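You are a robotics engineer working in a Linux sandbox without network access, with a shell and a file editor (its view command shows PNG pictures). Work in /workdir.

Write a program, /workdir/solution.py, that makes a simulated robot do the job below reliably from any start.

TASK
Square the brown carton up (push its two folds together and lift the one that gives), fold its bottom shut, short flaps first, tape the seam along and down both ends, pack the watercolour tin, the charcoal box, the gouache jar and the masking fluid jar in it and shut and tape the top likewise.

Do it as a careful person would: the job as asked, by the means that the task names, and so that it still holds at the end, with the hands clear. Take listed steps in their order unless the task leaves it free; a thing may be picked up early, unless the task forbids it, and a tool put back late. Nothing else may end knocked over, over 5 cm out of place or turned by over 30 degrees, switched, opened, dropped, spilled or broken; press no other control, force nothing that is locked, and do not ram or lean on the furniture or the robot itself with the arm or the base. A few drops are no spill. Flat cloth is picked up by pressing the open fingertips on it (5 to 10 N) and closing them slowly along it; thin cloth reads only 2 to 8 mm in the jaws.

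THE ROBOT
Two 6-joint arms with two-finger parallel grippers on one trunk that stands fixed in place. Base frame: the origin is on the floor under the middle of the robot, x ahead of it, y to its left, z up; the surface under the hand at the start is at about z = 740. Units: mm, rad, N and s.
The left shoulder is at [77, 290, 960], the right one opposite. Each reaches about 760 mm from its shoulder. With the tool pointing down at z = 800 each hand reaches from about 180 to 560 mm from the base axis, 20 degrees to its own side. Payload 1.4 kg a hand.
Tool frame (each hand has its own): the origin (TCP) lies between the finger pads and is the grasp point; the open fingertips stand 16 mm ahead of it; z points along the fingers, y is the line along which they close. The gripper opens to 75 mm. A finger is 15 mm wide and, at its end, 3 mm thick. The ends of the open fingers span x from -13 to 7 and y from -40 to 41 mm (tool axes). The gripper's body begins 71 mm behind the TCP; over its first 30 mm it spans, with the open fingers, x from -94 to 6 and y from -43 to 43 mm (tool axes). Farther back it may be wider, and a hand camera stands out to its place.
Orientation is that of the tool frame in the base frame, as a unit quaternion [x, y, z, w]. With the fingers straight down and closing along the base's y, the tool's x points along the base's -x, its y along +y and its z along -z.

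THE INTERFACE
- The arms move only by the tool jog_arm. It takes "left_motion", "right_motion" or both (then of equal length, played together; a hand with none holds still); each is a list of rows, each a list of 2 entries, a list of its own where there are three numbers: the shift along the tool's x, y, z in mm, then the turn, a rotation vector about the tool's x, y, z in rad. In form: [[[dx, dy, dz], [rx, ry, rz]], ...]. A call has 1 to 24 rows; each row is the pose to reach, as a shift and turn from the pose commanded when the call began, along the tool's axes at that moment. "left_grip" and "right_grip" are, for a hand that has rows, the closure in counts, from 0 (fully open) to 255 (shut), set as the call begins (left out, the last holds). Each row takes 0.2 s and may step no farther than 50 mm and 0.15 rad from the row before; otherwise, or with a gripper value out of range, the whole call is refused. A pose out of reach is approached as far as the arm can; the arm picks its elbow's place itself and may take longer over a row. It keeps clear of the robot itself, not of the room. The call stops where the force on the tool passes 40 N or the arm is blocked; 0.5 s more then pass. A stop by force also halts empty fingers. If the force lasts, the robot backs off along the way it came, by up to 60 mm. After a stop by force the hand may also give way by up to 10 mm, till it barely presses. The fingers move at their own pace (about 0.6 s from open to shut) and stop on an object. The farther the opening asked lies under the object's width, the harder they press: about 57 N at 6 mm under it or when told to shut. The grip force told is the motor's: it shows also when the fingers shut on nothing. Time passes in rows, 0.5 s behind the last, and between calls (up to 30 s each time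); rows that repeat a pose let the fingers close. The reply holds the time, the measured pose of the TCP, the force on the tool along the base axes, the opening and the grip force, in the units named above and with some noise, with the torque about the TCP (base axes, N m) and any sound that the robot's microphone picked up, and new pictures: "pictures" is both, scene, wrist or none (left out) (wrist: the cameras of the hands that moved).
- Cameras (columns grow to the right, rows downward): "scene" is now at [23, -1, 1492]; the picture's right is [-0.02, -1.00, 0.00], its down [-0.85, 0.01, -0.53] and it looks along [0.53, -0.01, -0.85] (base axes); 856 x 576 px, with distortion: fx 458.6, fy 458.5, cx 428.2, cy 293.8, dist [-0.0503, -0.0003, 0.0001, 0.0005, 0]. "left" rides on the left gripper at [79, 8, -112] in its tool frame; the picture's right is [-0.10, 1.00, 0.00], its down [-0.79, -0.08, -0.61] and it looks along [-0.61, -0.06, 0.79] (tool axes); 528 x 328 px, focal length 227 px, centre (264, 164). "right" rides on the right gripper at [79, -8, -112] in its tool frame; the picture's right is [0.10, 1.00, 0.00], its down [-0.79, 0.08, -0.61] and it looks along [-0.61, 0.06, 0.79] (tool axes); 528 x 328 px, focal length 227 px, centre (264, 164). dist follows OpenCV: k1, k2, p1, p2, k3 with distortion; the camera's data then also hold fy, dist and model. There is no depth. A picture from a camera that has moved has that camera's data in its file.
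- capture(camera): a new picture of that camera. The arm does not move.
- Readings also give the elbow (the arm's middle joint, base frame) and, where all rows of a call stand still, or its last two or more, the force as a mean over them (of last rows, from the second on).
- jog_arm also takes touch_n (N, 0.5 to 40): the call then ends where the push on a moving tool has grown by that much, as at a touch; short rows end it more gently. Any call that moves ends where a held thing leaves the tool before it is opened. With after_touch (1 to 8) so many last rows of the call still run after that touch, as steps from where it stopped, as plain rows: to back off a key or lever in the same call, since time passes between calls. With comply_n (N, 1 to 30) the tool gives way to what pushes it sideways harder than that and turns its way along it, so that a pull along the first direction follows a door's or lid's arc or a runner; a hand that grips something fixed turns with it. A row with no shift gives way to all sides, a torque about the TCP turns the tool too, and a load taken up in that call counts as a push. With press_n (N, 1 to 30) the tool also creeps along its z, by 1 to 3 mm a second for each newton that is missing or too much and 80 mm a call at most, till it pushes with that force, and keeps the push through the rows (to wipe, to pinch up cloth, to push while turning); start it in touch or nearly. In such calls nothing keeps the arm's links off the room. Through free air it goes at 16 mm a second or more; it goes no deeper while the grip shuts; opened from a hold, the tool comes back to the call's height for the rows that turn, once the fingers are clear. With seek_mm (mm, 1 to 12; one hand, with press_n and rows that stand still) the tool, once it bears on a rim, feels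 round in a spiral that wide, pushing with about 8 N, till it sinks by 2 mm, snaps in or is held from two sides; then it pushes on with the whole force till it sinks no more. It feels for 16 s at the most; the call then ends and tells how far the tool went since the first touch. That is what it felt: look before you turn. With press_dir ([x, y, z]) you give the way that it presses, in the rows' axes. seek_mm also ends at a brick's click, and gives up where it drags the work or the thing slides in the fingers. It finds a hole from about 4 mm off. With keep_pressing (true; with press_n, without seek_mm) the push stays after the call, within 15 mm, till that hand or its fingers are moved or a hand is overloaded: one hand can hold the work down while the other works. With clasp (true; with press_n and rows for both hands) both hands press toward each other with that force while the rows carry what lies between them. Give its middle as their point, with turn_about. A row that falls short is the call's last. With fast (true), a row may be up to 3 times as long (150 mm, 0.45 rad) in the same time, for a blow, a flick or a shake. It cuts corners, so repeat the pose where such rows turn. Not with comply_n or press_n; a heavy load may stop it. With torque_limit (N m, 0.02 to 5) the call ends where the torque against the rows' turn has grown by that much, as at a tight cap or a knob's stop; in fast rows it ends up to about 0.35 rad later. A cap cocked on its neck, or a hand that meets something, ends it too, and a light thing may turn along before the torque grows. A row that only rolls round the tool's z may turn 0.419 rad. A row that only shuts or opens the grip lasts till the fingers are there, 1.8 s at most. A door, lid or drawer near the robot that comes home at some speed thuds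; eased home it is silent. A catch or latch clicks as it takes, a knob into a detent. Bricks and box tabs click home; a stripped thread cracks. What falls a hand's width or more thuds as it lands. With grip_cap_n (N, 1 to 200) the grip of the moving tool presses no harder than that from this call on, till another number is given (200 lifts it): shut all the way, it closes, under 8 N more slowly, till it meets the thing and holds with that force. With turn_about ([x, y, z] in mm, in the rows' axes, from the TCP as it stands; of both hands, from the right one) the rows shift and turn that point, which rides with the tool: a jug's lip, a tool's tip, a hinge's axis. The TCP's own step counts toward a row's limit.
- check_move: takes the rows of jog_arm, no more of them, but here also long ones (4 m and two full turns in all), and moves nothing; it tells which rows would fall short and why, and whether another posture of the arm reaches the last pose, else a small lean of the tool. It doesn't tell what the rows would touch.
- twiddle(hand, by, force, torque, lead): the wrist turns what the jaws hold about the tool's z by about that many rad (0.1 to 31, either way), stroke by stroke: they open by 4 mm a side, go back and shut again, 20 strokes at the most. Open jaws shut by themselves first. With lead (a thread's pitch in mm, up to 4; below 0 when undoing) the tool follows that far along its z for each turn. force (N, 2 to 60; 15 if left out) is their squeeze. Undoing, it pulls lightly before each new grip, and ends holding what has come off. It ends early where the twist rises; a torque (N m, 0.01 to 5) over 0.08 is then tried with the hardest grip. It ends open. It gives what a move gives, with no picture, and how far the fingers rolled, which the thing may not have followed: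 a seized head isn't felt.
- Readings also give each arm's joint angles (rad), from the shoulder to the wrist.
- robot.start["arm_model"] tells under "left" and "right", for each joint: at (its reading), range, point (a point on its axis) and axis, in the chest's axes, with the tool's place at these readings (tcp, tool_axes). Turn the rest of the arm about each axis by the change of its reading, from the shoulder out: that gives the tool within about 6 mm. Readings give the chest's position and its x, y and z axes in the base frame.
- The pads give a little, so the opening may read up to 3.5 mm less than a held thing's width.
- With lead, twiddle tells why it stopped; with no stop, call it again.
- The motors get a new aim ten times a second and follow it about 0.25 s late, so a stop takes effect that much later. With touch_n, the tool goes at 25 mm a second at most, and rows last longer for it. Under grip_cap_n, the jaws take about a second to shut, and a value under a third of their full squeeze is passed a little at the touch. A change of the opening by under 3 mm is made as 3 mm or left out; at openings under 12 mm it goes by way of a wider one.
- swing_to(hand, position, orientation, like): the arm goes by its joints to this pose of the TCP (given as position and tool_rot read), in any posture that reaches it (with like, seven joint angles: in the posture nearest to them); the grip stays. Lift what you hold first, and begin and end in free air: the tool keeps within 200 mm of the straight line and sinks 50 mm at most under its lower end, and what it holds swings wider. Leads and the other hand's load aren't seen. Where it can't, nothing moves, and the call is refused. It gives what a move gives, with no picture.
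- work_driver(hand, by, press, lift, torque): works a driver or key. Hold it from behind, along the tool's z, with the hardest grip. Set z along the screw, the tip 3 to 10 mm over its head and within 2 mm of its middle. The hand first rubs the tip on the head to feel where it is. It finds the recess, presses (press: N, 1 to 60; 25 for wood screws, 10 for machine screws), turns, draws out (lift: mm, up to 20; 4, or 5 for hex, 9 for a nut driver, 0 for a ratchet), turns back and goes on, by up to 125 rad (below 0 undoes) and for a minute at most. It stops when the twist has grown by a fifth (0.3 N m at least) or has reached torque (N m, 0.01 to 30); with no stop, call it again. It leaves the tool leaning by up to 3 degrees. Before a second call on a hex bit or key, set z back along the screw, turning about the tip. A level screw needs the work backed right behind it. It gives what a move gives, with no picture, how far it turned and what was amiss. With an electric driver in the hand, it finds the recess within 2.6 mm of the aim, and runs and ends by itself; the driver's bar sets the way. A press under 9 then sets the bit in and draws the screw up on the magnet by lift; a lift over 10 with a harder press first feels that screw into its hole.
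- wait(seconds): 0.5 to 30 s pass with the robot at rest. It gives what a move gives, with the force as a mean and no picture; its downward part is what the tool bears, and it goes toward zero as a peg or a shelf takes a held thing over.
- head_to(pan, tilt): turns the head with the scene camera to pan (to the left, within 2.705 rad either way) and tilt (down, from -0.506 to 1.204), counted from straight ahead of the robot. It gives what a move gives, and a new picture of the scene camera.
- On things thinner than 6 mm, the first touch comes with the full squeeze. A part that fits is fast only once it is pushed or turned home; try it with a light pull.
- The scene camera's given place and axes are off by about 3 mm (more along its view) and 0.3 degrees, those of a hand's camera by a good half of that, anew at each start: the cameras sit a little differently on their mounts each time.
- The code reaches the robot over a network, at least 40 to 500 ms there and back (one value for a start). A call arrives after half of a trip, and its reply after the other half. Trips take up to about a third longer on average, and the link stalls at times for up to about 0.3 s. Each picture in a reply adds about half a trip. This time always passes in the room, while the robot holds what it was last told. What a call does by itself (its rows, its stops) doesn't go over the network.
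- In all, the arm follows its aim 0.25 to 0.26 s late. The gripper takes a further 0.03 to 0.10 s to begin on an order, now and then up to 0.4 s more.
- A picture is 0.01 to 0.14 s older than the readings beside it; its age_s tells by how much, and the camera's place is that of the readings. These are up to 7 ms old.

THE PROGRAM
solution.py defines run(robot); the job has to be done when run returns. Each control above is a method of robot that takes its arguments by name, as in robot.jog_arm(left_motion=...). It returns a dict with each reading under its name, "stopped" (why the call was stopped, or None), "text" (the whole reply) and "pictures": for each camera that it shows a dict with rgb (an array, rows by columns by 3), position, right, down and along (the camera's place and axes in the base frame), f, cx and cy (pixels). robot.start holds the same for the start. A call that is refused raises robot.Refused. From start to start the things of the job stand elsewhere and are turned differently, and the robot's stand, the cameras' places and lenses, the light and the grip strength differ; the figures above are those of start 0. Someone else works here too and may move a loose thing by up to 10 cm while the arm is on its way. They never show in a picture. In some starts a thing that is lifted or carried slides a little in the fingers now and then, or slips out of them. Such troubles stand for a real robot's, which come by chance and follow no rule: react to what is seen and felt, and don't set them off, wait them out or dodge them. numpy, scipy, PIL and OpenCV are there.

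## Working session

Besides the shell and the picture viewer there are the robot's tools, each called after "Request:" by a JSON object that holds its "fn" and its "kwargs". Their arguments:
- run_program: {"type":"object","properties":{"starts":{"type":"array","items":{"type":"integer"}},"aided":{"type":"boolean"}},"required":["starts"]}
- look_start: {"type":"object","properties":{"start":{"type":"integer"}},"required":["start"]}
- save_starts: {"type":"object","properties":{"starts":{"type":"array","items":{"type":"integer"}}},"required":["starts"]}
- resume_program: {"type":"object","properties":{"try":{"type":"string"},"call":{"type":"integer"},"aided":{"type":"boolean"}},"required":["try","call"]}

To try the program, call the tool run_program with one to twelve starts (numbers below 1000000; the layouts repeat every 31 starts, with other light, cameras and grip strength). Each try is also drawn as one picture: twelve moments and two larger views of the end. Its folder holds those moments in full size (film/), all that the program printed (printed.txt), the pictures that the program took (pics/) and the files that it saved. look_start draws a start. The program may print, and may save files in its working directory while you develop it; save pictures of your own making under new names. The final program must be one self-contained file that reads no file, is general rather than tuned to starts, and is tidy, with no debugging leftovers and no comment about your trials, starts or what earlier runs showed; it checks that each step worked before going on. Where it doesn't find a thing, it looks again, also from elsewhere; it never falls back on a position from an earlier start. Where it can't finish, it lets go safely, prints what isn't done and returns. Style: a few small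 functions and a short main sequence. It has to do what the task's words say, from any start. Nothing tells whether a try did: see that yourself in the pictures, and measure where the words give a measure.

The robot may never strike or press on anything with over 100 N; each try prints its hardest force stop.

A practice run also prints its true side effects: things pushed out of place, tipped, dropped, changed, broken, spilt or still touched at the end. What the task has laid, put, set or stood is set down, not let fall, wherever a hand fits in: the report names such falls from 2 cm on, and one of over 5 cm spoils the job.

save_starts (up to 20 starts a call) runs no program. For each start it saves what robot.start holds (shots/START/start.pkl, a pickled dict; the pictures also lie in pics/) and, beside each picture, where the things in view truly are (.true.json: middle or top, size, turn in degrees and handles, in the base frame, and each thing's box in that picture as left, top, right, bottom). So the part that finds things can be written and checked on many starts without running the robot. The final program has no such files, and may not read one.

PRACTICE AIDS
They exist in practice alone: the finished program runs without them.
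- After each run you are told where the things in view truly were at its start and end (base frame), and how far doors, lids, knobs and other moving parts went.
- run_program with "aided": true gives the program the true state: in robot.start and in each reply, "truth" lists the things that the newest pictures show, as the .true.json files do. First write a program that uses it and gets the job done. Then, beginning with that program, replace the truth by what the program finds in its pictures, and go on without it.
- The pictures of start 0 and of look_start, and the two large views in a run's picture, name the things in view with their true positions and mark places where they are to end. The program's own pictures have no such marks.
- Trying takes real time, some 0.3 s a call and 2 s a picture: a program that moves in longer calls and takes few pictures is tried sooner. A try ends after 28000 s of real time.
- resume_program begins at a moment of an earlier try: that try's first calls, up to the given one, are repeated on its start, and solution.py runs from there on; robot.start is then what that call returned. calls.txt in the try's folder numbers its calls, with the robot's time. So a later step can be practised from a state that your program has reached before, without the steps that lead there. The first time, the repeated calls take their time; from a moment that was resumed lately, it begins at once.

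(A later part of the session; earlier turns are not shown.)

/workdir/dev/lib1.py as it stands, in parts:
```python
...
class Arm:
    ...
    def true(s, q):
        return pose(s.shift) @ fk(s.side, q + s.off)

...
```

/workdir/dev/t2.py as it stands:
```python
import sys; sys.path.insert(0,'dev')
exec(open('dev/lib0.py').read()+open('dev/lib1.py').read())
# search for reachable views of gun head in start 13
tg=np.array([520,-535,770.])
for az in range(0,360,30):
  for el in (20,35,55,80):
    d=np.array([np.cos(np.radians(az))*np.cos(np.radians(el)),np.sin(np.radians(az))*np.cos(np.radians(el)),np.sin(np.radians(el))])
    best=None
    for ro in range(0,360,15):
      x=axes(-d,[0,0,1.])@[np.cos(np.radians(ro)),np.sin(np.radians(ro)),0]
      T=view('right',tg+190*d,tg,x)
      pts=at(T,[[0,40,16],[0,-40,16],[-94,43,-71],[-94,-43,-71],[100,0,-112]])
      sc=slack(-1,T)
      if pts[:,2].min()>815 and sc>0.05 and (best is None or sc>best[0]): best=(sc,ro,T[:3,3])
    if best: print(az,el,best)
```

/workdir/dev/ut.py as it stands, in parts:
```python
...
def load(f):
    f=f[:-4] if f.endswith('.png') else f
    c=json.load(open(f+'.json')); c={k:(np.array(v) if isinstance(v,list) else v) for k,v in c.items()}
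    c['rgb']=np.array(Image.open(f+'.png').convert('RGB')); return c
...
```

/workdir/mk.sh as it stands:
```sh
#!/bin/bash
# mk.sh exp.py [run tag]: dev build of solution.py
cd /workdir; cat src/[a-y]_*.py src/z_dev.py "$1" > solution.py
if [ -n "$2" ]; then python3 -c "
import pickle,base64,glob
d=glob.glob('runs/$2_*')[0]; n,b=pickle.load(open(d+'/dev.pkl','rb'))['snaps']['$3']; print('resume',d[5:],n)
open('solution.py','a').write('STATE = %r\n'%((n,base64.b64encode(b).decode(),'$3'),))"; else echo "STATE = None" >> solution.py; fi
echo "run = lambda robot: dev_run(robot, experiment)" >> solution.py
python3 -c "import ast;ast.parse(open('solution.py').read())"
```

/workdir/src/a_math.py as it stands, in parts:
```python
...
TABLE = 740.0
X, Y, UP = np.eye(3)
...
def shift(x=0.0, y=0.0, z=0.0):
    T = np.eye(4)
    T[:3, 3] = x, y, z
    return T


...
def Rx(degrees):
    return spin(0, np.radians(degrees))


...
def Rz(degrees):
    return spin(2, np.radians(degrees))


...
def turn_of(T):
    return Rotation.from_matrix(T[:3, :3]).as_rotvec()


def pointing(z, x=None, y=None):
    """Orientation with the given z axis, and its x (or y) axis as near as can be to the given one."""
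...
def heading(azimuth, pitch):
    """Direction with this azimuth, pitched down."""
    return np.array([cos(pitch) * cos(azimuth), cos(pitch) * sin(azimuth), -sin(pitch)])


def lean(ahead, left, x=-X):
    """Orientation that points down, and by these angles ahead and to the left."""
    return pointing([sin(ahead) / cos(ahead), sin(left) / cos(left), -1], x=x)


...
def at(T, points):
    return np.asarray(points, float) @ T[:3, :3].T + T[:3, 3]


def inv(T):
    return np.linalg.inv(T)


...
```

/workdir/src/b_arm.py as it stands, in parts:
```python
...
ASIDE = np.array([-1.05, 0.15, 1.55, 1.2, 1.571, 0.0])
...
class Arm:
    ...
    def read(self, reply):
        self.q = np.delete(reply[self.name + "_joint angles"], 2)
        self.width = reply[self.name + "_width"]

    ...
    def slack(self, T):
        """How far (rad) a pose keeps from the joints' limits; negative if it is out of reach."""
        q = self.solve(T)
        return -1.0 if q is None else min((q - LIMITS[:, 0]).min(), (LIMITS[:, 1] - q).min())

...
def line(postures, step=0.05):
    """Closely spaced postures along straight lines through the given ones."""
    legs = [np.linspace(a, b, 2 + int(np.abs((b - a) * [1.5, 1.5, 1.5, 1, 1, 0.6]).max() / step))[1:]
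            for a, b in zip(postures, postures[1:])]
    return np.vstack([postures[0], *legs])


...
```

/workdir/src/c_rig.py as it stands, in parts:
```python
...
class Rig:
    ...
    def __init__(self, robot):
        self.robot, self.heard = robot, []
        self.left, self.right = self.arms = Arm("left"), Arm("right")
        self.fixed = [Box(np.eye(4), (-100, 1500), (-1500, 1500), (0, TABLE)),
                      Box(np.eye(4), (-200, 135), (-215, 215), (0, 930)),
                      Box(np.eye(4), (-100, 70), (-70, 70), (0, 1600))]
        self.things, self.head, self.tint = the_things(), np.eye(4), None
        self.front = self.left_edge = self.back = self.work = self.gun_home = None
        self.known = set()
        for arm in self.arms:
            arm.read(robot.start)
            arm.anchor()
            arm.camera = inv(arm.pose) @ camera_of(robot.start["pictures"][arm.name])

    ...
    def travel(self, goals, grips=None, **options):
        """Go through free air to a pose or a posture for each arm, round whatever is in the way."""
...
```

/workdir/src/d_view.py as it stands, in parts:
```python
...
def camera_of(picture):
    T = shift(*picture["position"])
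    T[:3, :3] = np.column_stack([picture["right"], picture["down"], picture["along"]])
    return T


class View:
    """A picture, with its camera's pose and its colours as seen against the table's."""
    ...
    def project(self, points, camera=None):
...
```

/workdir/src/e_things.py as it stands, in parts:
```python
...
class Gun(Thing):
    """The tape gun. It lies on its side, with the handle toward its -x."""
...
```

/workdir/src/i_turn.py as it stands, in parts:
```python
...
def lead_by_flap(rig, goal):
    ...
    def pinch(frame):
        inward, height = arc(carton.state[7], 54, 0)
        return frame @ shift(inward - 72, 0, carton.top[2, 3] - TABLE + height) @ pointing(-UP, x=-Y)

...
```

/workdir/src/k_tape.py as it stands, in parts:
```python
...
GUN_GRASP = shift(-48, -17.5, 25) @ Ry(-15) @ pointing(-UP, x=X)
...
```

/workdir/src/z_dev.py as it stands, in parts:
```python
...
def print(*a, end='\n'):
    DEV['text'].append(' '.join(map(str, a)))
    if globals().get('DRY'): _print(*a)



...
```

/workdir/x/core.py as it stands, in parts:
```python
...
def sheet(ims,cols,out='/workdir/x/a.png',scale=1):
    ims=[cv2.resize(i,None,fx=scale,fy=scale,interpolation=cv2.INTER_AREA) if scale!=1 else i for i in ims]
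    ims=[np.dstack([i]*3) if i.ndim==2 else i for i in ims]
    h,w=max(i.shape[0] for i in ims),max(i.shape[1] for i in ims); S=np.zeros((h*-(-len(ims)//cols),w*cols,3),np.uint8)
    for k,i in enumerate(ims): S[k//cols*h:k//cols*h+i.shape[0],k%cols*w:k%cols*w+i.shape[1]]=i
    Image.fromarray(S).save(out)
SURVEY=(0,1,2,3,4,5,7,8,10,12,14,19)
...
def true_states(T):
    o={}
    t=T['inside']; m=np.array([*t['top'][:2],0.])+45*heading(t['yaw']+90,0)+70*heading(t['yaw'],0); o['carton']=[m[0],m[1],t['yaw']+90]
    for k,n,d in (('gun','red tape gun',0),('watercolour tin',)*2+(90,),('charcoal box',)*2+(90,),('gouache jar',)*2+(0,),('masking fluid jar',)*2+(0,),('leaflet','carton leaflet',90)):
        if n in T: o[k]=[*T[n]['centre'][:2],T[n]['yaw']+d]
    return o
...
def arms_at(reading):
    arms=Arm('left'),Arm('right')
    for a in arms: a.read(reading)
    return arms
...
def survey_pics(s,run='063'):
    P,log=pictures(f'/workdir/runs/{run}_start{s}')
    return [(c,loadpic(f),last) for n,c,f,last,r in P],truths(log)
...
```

```bash
cd /workdir; cat > x/x3.py <<'E'
def experiment(rig):
    rig.travel({arm: ASIDE for arm in rig.arms})
    hand = rig.right
    def pose(top, y, z, tilt):
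        return top @ shift(0, y, z) @ Rx(tilt) @ pointing(-X, x=-UP) @ shift(*-Gun.ROLLER) @ GUN_GRASP
    rig.travel({hand: pose(shift(420, -70, 914) @ Rz(55), 0, 12, -15)})
    def check(arm, T):
        D = inv(arm.command) @ T
        r = rig.robot.check_move(**{arm.name + '_motion': [[D[:3, 3].tolist(), turn_of(D).tolist()]]})
        return r['text'].replace('\n', ' ')[:170]
    def scan(name, poses):
        for T in poses:
            r = check(hand, T)
            if 'every row' not in r: break
        print(name, T[:3, 3].round(), 'wrist', at(T, (-44, 0, -166)).round(), '%.2f' % hand.slack(T), r)
    for x in (0, 50, 100, 130, 160):
        scan('down', [shift(x, 0, z) @ pointing(heading(110, 60), x=-X) for z in range(1060, 760, -20)])
    for z in (1000, 1100, 1200):
        scan('back', [shift(x, 0, z) @ pointing(heading(130, 10), x=UP) for x in range(100, -160, -20)])
    scan('tape', [pose(shift(405, -95, h) @ Rz(55), 114, -48, -56) for h in range(846, 700, -15)])
    scan('tape', [pose(shift(x, -95, 846) @ Rz(55), 114, -48, -56) for x in range(405, 250, -15)])
    print('DONE')
E
./mk.sh x/x3.py
```

```text
(no output)
```

Request:
{"fn": "run_program", "kwargs": {"starts": [1], "aided": true}}

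```text
start 1: the program ran to its end; ended at 34 s after 65 calls; force stops 0; side effects: none; picture: runs/066_start1/film.png
truly, at the start (base frame, mm): brown carton middle [402.0, -53.0, 742.0], turned -97.0 degrees; watercolour tin middle [436.0, 133.0, 751.0], turned 90.0 degrees; brown carton inside top [358.0, -48.0, 813.0], turned -97.0 degrees; charcoal box middle [624.0, 222.0, 753.0], turned 26.0 degrees; gouache jar middle [421.0, 218.0, 761.0], turned 131.0 degrees; masking fluid jar middle [577.0, 105.0, 761.0], turned -72.0 degrees; brown carton back bottom flap middle [300.0, -182.0, 751.0], turned to 0.0 degrees (shut 90.0, open 0.0); brown carton front bottom flap middle [317.0, -43.0, 742.0], turned to 0.0 degrees (shut 90.0, open 0.0); brown carton left bottom flap middle [324.0, -14.0, 748.0], turned to 0.0 degrees (shut 90.0, open 0.0); brown carton back wall middle [386.0, -192.0, 751.0], turned to 178.0 degrees (shut 90.0, open 0.0); brown carton left wall middle [406.0, -23.0, 748.0], turned to 2.0 degrees (shut 90.0, open 0.0); brown carton left top flap middle [488.0, -33.0, 748.0], turned to 0.0 degrees (shut 90.0, open 0.0); brown carton back top flap middle [472.0, -202.0, 751.0], turned to 0.0 degrees (shut 90.0, open 0.0); brown carton front top flap middle [488.0, -63.0, 742.0], turned to 0.0 degrees (shut 90.0, open 0.0)
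truly, at the end (base frame, mm): brown carton middle [402.0, -53.0, 742.0], turned -97.0 degrees; watercolour tin middle [436.0, 133.0, 751.0], turned 90.0 degrees; brown carton inside top [358.0, -48.0, 813.0], turned -97.0 degrees; charcoal box middle [624.0, 222.0, 753.0], turned 26.0 degrees; gouache jar middle [421.0, 218.0, 761.0], turned 131.0 degrees; masking fluid jar middle [577.0, 105.0, 761.0], turned -72.0 degrees; brown carton left wall middle [406.0, -23.0, 748.0], turned to 2.0 degrees (shut 90.0, open 0.0); brown carton left top flap middle [488.0, -33.0, 748.0], turned to 0.0 degrees (shut 90.0, open 0.0); brown carton left bottom flap middle [324.0, -14.0, 748.0], turned to 0.0 degrees (shut 90.0, open 0.0); brown carton front top flap middle [488.0, -63.0, 742.0], turned to 0.0 degrees (shut 90.0, open 0.0); brown carton front bottom flap middle [317.0, -43.0, 742.0], turned to 0.0 degrees (shut 90.0, open 0.0); brown carton back wall middle [386.0, -192.0, 751.0], turned to 178.0 degrees (shut 90.0, open 0.0); brown carton back top flap middle [472.0, -202.0, 751.0], turned to 0.0 degrees (shut 90.0, open 0.0); brown carton back bottom flap middle [300.0, -182.0, 751.0], turned to 0.0 degrees (shut 90.0, open 0.0); carton leaflet middle [750.0, -93.0, 873.0], turned -99.0 degrees
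truly, parts that move: brown carton back bottom flap turns from 90 (shut) to 0 (open) degrees: 0 at the start, 0 to 0 on the way, 0 at the end; brown carton front bottom flap turns from 90 (shut) to 0 (open) degrees: 0 at the start, 0 to 0 on the way, 0 at the end; brown carton left bottom flap turns from 90 (shut) to 0 (open) degrees: 0 at the start, 0 to 0 on the way, 0 at the end; brown carton back wall turns from 90 (shut) to 0 (open) degrees: 178 at the start, 178 to 178 on the way, 178 at the end; brown carton left wall turns from 90 (shut) to 0 (open) degrees: 2 at the start, 2 to 2 on the way, 2 at the end; brown carton left top flap turns from 90 (shut) to 0 (open) degrees: 0 at the start, 0 to 0 on the way, 0 at the end; brown carton back top flap turns from 90 (shut) to 0 (open) degrees: 0 at the start, 0 to 0 on the way, 0 at the end; brown carton front top flap turns from 90 (shut) to 0 (open) degrees: 0 at the start, 0 to 0 on the way, 0 at the end
DONE cpu 1
```

```bash
cd /workdir; cat runs/066*/log.txt
```

```text
down [  0.   0. 880.] wrist [  72.  -74. 1017.] 0.51 right hand would fall short: row 1 (row 1: the arm would meet the robot's body; short by 28.0 mm and 0.105 rad; no clear posture reaches the last pose from here)
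down [ 50.   0. 880.] wrist [ 122.  -74. 1017.] 0.55 right hand would fall short: row 1 (row 1: the arm would meet the robot's body; short by 26.0 mm and 0.105 rad; no clear posture reaches the last pose from here)
down [100.   0. 880.] wrist [ 172.  -74. 1017.] 0.64 right hand would fall short: row 1 (row 1: the arm would meet the robot's body; short by 23.0 mm and 0.105 rad; no clear posture reaches the last pose from here; it does 
down [130.   0. 880.] wrist [ 202.  -74. 1017.] 0.71 right hand would fall short: row 1 (row 1: the arm would meet the robot's body; short by 22.0 mm and 0.105 rad; no clear posture reaches the last pose from here; it does 
down [160.   0. 880.] wrist [ 232.  -74. 1017.] 0.79 right hand would fall short: row 1 (row 1: the arm would meet the robot's body; short by 15.0 mm and 0.07 rad; no clear posture reaches the last pose from here; it does w
back [ 100.    0. 1000.] wrist [ 210. -131.  985.] -0.21 right hand would fall short: row 1 (row 1: joint 6 at its end (1 is at the shoulder); short by 5.0 mm and 0.052 rad; no clear posture reaches the last pose from here; it 
back [ 100.    0. 1100.] wrist [ 210. -131. 1085.] -0.21 right hand would fall short: row 1 (row 1: joint 6 at its end (1 is at the shoulder); short by 5.0 mm and 0.052 rad; no clear posture reaches the last pose from here; it 
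back [ 100.    0. 1200.] wrist [ 210. -131. 1185.] -0.21 right hand would fall short: row 1 (row 1: joint 4 at its end (1 is at the shoulder); short by 156.0 mm and 1.536 rad; no clear posture reaches the last pose from here; i
tape [200.  53. 901.] wrist [ 57. -28. 949.] 0.26 right hand would fall short: row 1 (row 1: the arm would meet the robot's body; short by 10.0 mm and 0.017 rad; no clear posture reaches the last pose from here; it does 
tape [155.  53. 931.] wrist [ 12. -28. 979.] 0.42 right hand would fall short: row 1 (row 1: the arm would meet the robot's body; short by 5.0 mm and 0.017 rad; no clear posture reaches the last pose from here; it does w
DONE
```

```bash
cd /workdir; python3 - <<'E'
p='src/i_turn.py'; s=open(p).read()
s=s.replace("""height) @ pointing(-UP, x=-Y)""","""height) @ lean(0, 25, x=-Y)""")
open(p,'w').write(s)
p='src/c_rig.py'; s=open(p).read()
s=s.replace("(-200, 135), (-215, 215), (0, 930)","(-200, 160), (-215, 215), (0, 885)").replace("(-100, 70), (-70, 70), (0, 1600)","(-100, -10), (-70, 70), (0, 1600)")
open(p,'w').write(s)
E
cd x; python3 dry2.py $(seq 0 2 30) > /tmp/d0 2>&1 & cd /workdir/x; python3 dry2.py $(seq 1 2 30) > /tmp/d1 2>&1; wait; sort -n /tmp/d0 /tmp/d1 | sed 's/[0-9]* carry l trunk ([^)]*);//g' | cut -c1-330
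```

```text
0 t=910 cpu 17 1 square_up r tape  (0, [405, -359, 761]);  18 carry r tape  (-15, [518, -182, 810]); 18 lay_tape r trunk (-1, [200, 53, 931])
1 t=914 cpu 17  18 carry r tape  (-13, [518, -156, 810]); 18 lay_tape r trunk (-1, [200, 79, 931])
2 t=871 cpu 15  18 carry r tape  (-15, [518, -182, 810]); 18 lay_tape r leaflet (5, [593, -221, 1011]); 18 lay_tape r trunk (-1, [200, 53, 931])
3 t=12 cpu 7 FAIL 1 ('no hand can move the watercolour tin', ['square_up', 'place_flat', 'clear', 'attempt', 'move_thing', 'approach', 'choose', 'best_move'])
4 t=913 cpu 19  18 carry r tape  (-15, [518, -182, 810]); 18 lay_tape r trunk (-1, [200, 53, 931])
5 t=870 cpu 15 14 travel r slack (0.02, [349, -193, 1009]);  18 carry r tape  (-15, [518, -182, 810]); 18 lay_tape r trunk (-1, [200, 53, 931])
6 t=898 cpu 17  18 carry r tape  (-15, [518, -182, 810]); 18 lay_tape r trunk (-1, [200, 53, 931])
7 t=894 cpu 18 5 pick r kit (4, [421, -691, 765]); 5 put r kit (4, [419, -692, 785]);  18 pick r kit (4, [421, -691, 765]); 18 lay_tape r trunk (-1, [200, 53, 931]); 18 put r kit (4, [419, -692, 785])
8 t=940 cpu 18 18 carry r tape  (-30, [533, -182, 810]);  18 lay_tape r trunk (5, [215, 53, 931])
9 t=904 cpu 18  18 carry r tape  (-14, [518, -137, 810]); 18 lay_tape r trunk (-1, [200, 98, 931])
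10 t=899 cpu 17  18 carry r tape  (-13, [518, -175, 810]); 18 lay_tape r trunk (-1, [200, 60, 931])
11 t=434 cpu 7 FAIL 11 ('no hand can move the watercolour tin', ['pack', 'approach', 'choose', 'move_thing', 'approach', 'choose', 'best_move'])
12 t=855 cpu 14 1 <lambda> r tape  (-5, [405, -406, 769]); 1 square_up r tape  (-12, [405, -404, 761]);  18 lay_tape r trunk (-1, [200, 53, 931])
13 t=906 cpu 19 1 <lambda> r tape  (-3, [405, -411, 769]); 1 square_up r tape  (-8, [405, -409, 761]);  18 carry r tape  (-15, [518, -182, 810]); 18 lay_tape r trunk (-1, [200, 53, 931])
14 t=939 cpu 19  18 carry r tape  (-14, [518, -178, 810]); 18 lay_tape r trunk (-1, [200, 57, 931])
15 t=506 cpu 13 1 pick r trunk (5, [235, -101, 809]); FAIL 11 ('no hand can move the watercolour tin', ['pack', 'approach', 'choose', 'move_thing', 'approach', 'choose', 'best_move'])
16 t=89 cpu 7 FAIL 1 ("the right hand can't reach [657. -12. 791.]", ['square_up', 'place_flat', 'clear', 'attempt', 'move_thing', 'put', 'travel'])
17 t=113 cpu 11 FAIL 1 ("the left hand can't reach [637.  84. 791.]", ['square_up', 'place_flat', 'clear', 'attempt', 'move_thing', 'put', 'travel'])
18 t=574 cpu 13 FAIL 13 ("the left hand can't reach [636.  61. 798.]", ['pack', 'approach', 'choose', 'move_thing', 'pick', 'move', 'aim', 'aim'])
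19 t=920 cpu 20 1 square_up r tape  (-3, [405, -303, 761]); 5 pick r kit (3, [439, -462, 789]); 5 put r kit (3, [440, -462, 785]);  18 pick r kit (3, [439, -462, 789]); 18 lay_tape r trunk (-1, [200, 108, 931]); 18 put r kit (3, [440, -462, 785])
20 t=956 cpu 20  18 carry r tape  (-15, [518, -182, 810]); 18 lay_tape r trunk (-1, [200, 53, 931])
21 t=222 cpu 7 1 <lambda> r tape  (-4, [405, -305, 769]); 1 square_up r tape  (-9, [405, -303, 761]); FAIL 5 ('no hand can move the tape gun', ['tape_seam', 'take_gun', 'move_thing', 'approach', 'choose', 'best_move'])
22 t=86 cpu 8 FAIL 1 ("the left hand can't reach [593.  60. 791.]", ['square_up', 'place_flat', 'clear', 'attempt', 'move_thing', 'put', 'travel'])
23 t=919 cpu 17 1 travel l slack (-0.0, [624, 24, 791]); 11 pick l slack (-0.0, [625, 24, 791]); 18 carry r tape  (-30, [533, -182, 810]);  18 lay_tape r trunk (5, [215, 53, 931])
24 t=882 cpu 14 14 pick l leaflet (2, [695, 24, 795]);  18 carry r tape  (-15, [518, -182, 810]); 18 lay_tape r trunk (-1, [200, 53, 931])
25 t=861 cpu 14  18 carry r tape  (-15, [518, -182, 810]); 18 lay_tape r trunk (-1, [200, 53, 931])
26 t=913 cpu 18 5 pick r kit (3, [469, -463, 789]); 5 put r kit (3, [469, -463, 785]);  18 pick r kit (3, [469, -463, 789]); 18 lay_tape r trunk (-1, [200, 108, 931]); 18 put r kit (3, [469, -463, 785])
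27 t=157 cpu 1 FAIL 5 ('no hand can move the tape gun', ['tape_seam', 'take_gun', 'move_thing', 'approach', 'choose', 'best_move'])
28 t=966 cpu 21 1 <lambda> r tape  (-2, [405, -335, 769]); 1 square_up r tape  (-7, [405, -333, 761]);  18 carry r tape  (-14, [518, -157, 810]); 18 lay_tape r trunk (-1, [200, 78, 931])
29 t=63 cpu 6 FAIL 1 ("the left hand can't reach [607. 120. 791.]", ['square_up', 'place_flat', 'clear', 'attempt', 'move_thing', 'put', 'travel'])
30 t=908 cpu 17 14 pick l slack (0.02, [642, -19, 798]); 18 carry r tape  (-30, [533, -182, 810]);  18 lay_tape r trunk (5, [215, 53, 931])
```

```bash
cd /workdir; ls shots/21 shots/21/pics; python3 - <<'E'
import json,glob
for n in (21,19,26,9,1,27):
    for f in glob.glob(f'shots/{n}/pics/*scene*.true.json'):
        d=json.load(open(f)); d=d if isinstance(d,list) else d.get('things',d)
        print(n,[(t['name'],t.get('centre') or t.get('middle'),t.get('size')) for t in d if not any(k in t['name'] for k in('carton','jar','tin','box'))])
E
cd x; rm -f a.png; python3 -c "
from core import *
sheet([np.array(Image.open(f'/workdir/shots/{n}/pics/000_scene.png').convert('RGB'))[:400,330:] for n in (21,19,26,9,27,1)],3)"
```

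```text
shots/21:
pics
start.pkl

shots/21/pics:
000_left.json
000_left.png
000_left.true.json
000_right.json
000_right.png
000_right.true.json
000_scene.json
000_scene.png
000_scene.true.json
21 [('red tape gun', [486.0, -451.0, 769.0], [307.0, 125.0, 58.0])]
19 [('red tape gun', [408.0, -454.0, 769.0], [307.0, 125.0, 58.0])]
26 [('red tape gun', [444.0, -459.0, 769.0], [307.0, 125.0, 58.0])]
9 [('red tape gun', [475.0, -470.0, 769.0], [307.0, 125.0, 58.0])]
1 []
27 []
```

View /workdir/x/a.png

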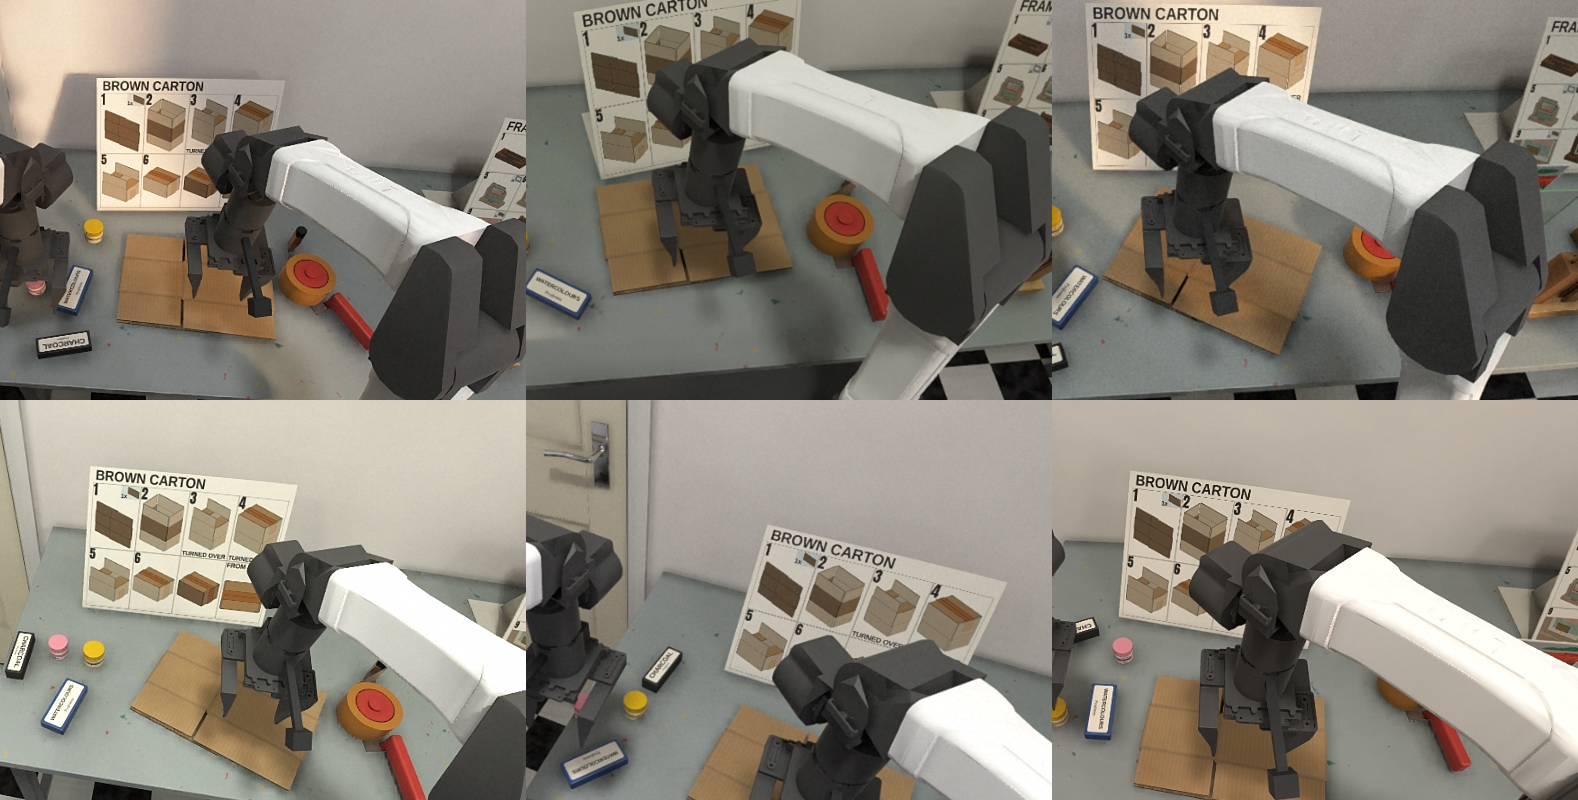

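```bash
cd /workdir/x; rm -f a.png; python3 - <<'E'
from core import *
ims=[]
for s in SURVEY:
    P,T=survey_pics(s); c,pic,last=[p for p in P if p[0]=='scene'][0]
    v=View(pic,camera_of(pic),arms_at(last)); L=pickle.load(open('lay.pkl','rb'))[s]
    le=50*round(L['edges'][1]/50); fr=50*round(L['edges'][0]/50)
    xs=np.arange(fr+560,fr-40,-2.); ys=np.arange(le-650,le-1400,-2.)
    pts=np.stack(np.broadcast_arrays(xs[:,None],ys[None],TABLE),-1); px=np.float32(v.project(pts))
    im=cv2.remap(pic['rgb'],px,None,cv2.INTER_LINEAR)
    for d in range(700,1400,100):
        cv2.line(im,((d-650)//2,0),((d-650)//2,300),(0,255,0) if d!=1000 else (255,0,0),1)
    g=true_states(T).get('gun',[0,0,0])
    cv2.putText(im,'%d gun %d'%(s,g[1]-le),(5,20),0,.6,(255,255,0),2); ims.append(im)
sheet(ims,4)
E
```

```text
(no output)
```

View /workdir/x/a.png

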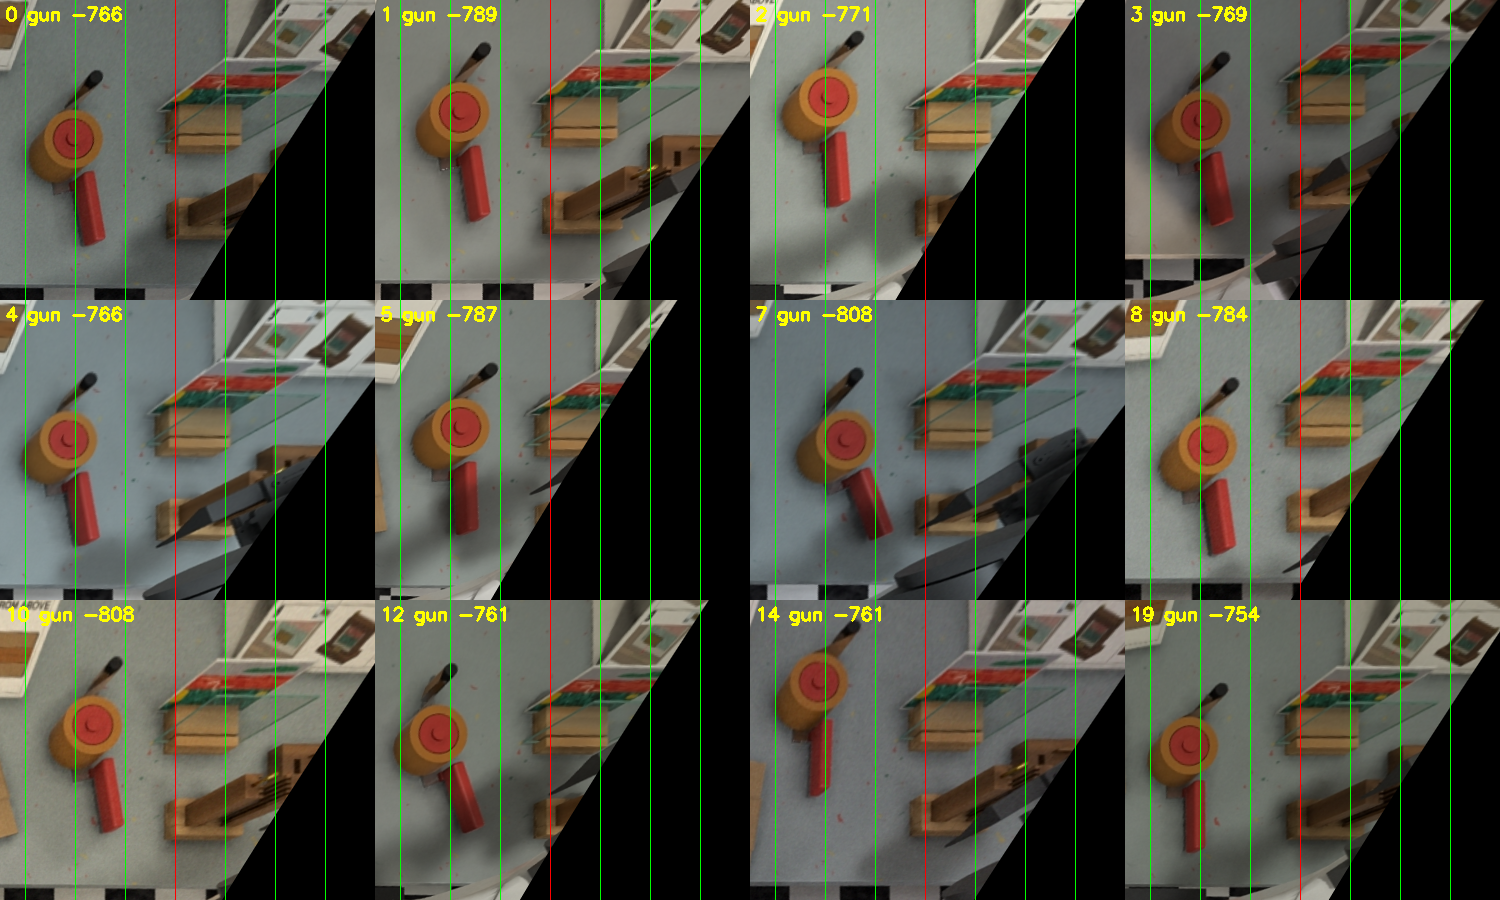

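```bash
cd /workdir; cat x/t2.py; python3 - <<'E'
import pickle
L=pickle.load(open('/workdir/x/lay.pkl','rb'))
for n in range(31): print(n,{k[:4]:[round(x) for x in v] for k,v in L[n].items() if k not in('gun','leaflet')})
E
```

```text
from core import *
ims=[]
for n in range(31):
    rig=fake(n); im=np.full((330,520,3),255,np.uint8)
    P=lambda p: np.int32(np.stack([(380-np.array(p)[...,1])*.45,(880-np.array(p)[...,0])*.45],-1))
    cv2.polylines(im,[P([(rig.front,-760),(rig.front,rig.left_edge),(880,rig.left_edge)])],False,(0,0,0),1)
    for k,t in rig.things.items():
        for b in t.boxes(): cv2.polylines(im,[cv2.convexHull(P(b.corners()))],True,(180,100,0) if k=='carton' else (0,0,200),1)
    cv2.circle(im,tuple(P(at(rig.carton.frame,[0,170,0]))),4,(255,0,0),-1)
    cv2.polylines(im,[P(at(rig.fixed[3].frame,[(0,-210,0),(0,210,0)]))],False,(0,150,0),2)
    for s in (1,-1): cv2.circle(im,tuple(P([60,300*s])),int(470*.45),(200,200,200),1)
    cv2.drawMarker(im,tuple(P([405,-70])),(255,0,255))
    cv2.putText(im,str(n),(5,25),0,.8,(0,0,0),2); cv2.rectangle(im,(0,0),(519,329),(0,0,0),1)
    ims.append(im)
sheet(ims,5,scale=.75)
0 {'cart': [454, -136, -84], 'wate': [321, 81, -89], 'char': [435, 134, 202], 'goua': [561, 47, -111], 'mask': [572, 207, 158], 'edge': [242, 248]}
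1 {'cart': [394, -123, -7], 'wate': [436, 133, 180], 'char': [624, 222, 116], 'goua': [421, 218, 131], 'mask': [577, 105, -72], 'edge': [248, 306]}
2 {'cart': [394, -246, 10], 'wate': [353, 107, -11], 'char': [234, 125, -70], 'goua': [441, 2, -25], 'mask': [558, 134, -84], 'edge': [198, 200]}
3 {'cart': [340, -308, 4], 'wate': [335, -62, 27], 'char': [326, 83, 220], 'goua': [553, 99, 163], 'mask': [517, -80, -9], 'edge': [204, 150]}
4 {'cart': [482, -300, 0], 'wate': [411, 2, 228], 'char': [556, -67, 133], 'goua': [544, 108, -131], 'mask': [659, -42, -160], 'edge': [292, 152]}
5 {'cart': [395, -332, 10], 'wate': [323, 24, 181], 'char': [575, 43, -88], 'goua': [368, -81, -96], 'mask': [270, -90, 74], 'edge': [192, 148]}
6 {'cart': [455, -228, 1], 'wate': [308, 27, -1], 'char': [456, 169, 148], 'goua': [461, 6, 9], 'mask': [666, 88, -138], 'edge': [248, 68]}
7 {'cart': [379, -306, -8], 'wate': [401, -51, 27], 'char': [334, 54, 191], 'goua': [620, 69, -119], 'mask': [539, 11, 151], 'edge': [246, 152]}
8 {'cart': [511, -244, -62], 'wate': [426, -52, 6], 'char': [491, 69, -56], 'goua': [673, -51, -110], 'mask': [639, 26, 14], 'edge': [352, 152]}
9 {'cart': [502, -184, -22], 'wate': [431, 147, -15], 'char': [539, 268, 180], 'goua': [560, 110, -83], 'mask': [566, 188, 133], 'edge': [298, 308]}
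10 {'cart': [415, -183, 16], 'wate': [441, 97, -12], 'char': [318, 196, 123], 'goua': [550, 72, -10], 'mask': [614, 151, -50], 'edge': [242, 304]}
11 {'cart': [473, -159, -2], 'wate': [730, 126, 241], 'char': [436, 66, 6], 'goua': [687, -66, 105], 'mask': [565, 178, -84], 'edge': [342, 264]}
12 {'cart': [410, -242, -2], 'wate': [381, 26, -41], 'char': [267, 147, 146], 'goua': [531, 53, -160], 'mask': [541, 134, -109], 'edge': [194, 204]}
13 {'cart': [382, -250, 0], 'wate': [296, -10, 168], 'char': [373, 98, -50], 'goua': [426, -14, 150], 'mask': [534, 46, -113], 'edge': [198, 200]}
14 {'cart': [433, -244, -10], 'wate': [433, 68, -64], 'char': [562, -16, 176], 'goua': [547, 183, -3], 'mask': [469, 185, 176], 'edge': [296, 256]}
15 {'cart': [424, -284, 12], 'wate': [237, -94, 77], 'char': [342, 39, -41], 'goua': [430, -64, 8], 'mask': [493, 40, -122], 'edge': [196, 64]}
16 {'cart': [518, -250, 18], 'wate': [490, -14, 185], 'char': [480, 101, -56], 'goua': [584, 68, -14], 'mask': [687, 111, -32], 'edge': [348, 206]}
17 {'cart': [360, -245, -8], 'wate': [335, 19, 82], 'char': [338, 126, 2], 'goua': [551, -5, -170], 'mask': [501, 92, -116], 'edge': [242, 220]}
18 {'cart': [492, -278, -19], 'wate': [519, 40, 233], 'char': [413, 44, 93], 'goua': [636, 61, 46], 'mask': [615, 139, 103], 'edge': [342, 202]}
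19 {'cart': [484, -169, 4], 'wate': [357, 89, 238], 'char': [297, 224, -21], 'goua': [463, 161, -18], 'mask': [540, 230, 96], 'edge': [192, 296]}
20 {'cart': [432, -300, 0], 'wate': [477, -48, 168], 'char': [352, 55, 89], 'goua': [583, -108, 179], 'mask': [314, -47, 114], 'edge': [312, 112]}
21 {'cart': [505, -184, -4], 'wate': [463, 86, -14], 'char': [330, 95, 104], 'goua': [623, 57, -134], 'mask': [468, 174, -171], 'edge': [254, 312]}
22 {'cart': [505, -328, -9], 'wate': [430, -40, 200], 'char': [424, 65, 166], 'goua': [679, -34, 64], 'mask': [593, -72, 43], 'edge': [348, 154]}
23 {'cart': [496, -226, -19], 'wate': [421, 26, -14], 'char': [434, 170, 2], 'goua': [537, 68, -62], 'mask': [549, 199, 154], 'edge': [350, 256]}
24 {'cart': [455, -217, 15], 'wate': [519, 96, 52], 'char': [362, 94, 66], 'goua': [458, 201, 18], 'mask': [695, 24, -28], 'edge': [302, 254]}
25 {'cart': [415, -230, 15], 'wate': [325, 141, 12], 'char': [499, 56, 196], 'goua': [550, 205, -135], 'mask': [625, 161, 7], 'edge': [248, 254]}
26 {'cart': [484, -152, -31], 'wate': [426, 112, 145], 'char': [302, 169, -74], 'goua': [584, 148, -58], 'mask': [407, 220, 148], 'edge': [244, 308]}
27 {'cart': [500, -97, -9], 'wate': [401, 261, 142], 'char': [662, 229, -9], 'goua': [543, 241, -160], 'mask': [499, 330, 160], 'edge': [434, 352]}
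28 {'cart': [332, -114, -23], 'wate': [405, 167, -20], 'char': [283, 213, -66], 'goua': [521, 62, 105], 'mask': [554, 147, 13], 'edge': [200, 300]}
29 {'cart': [465, -194, 35], 'wate': [379, 74, 71], 'char': [500, 85, 21], 'goua': [505, 186, -91], 'mask': [422, 186, 106], 'edge': [302, 256]}
30 {'cart': [533, -272, -16], 'wate': [428, 28, 86], 'char': [635, 84, 197], 'goua': [531, 120, 71], 'mask': [642, -19, -164], 'edge': [344, 200]}
```

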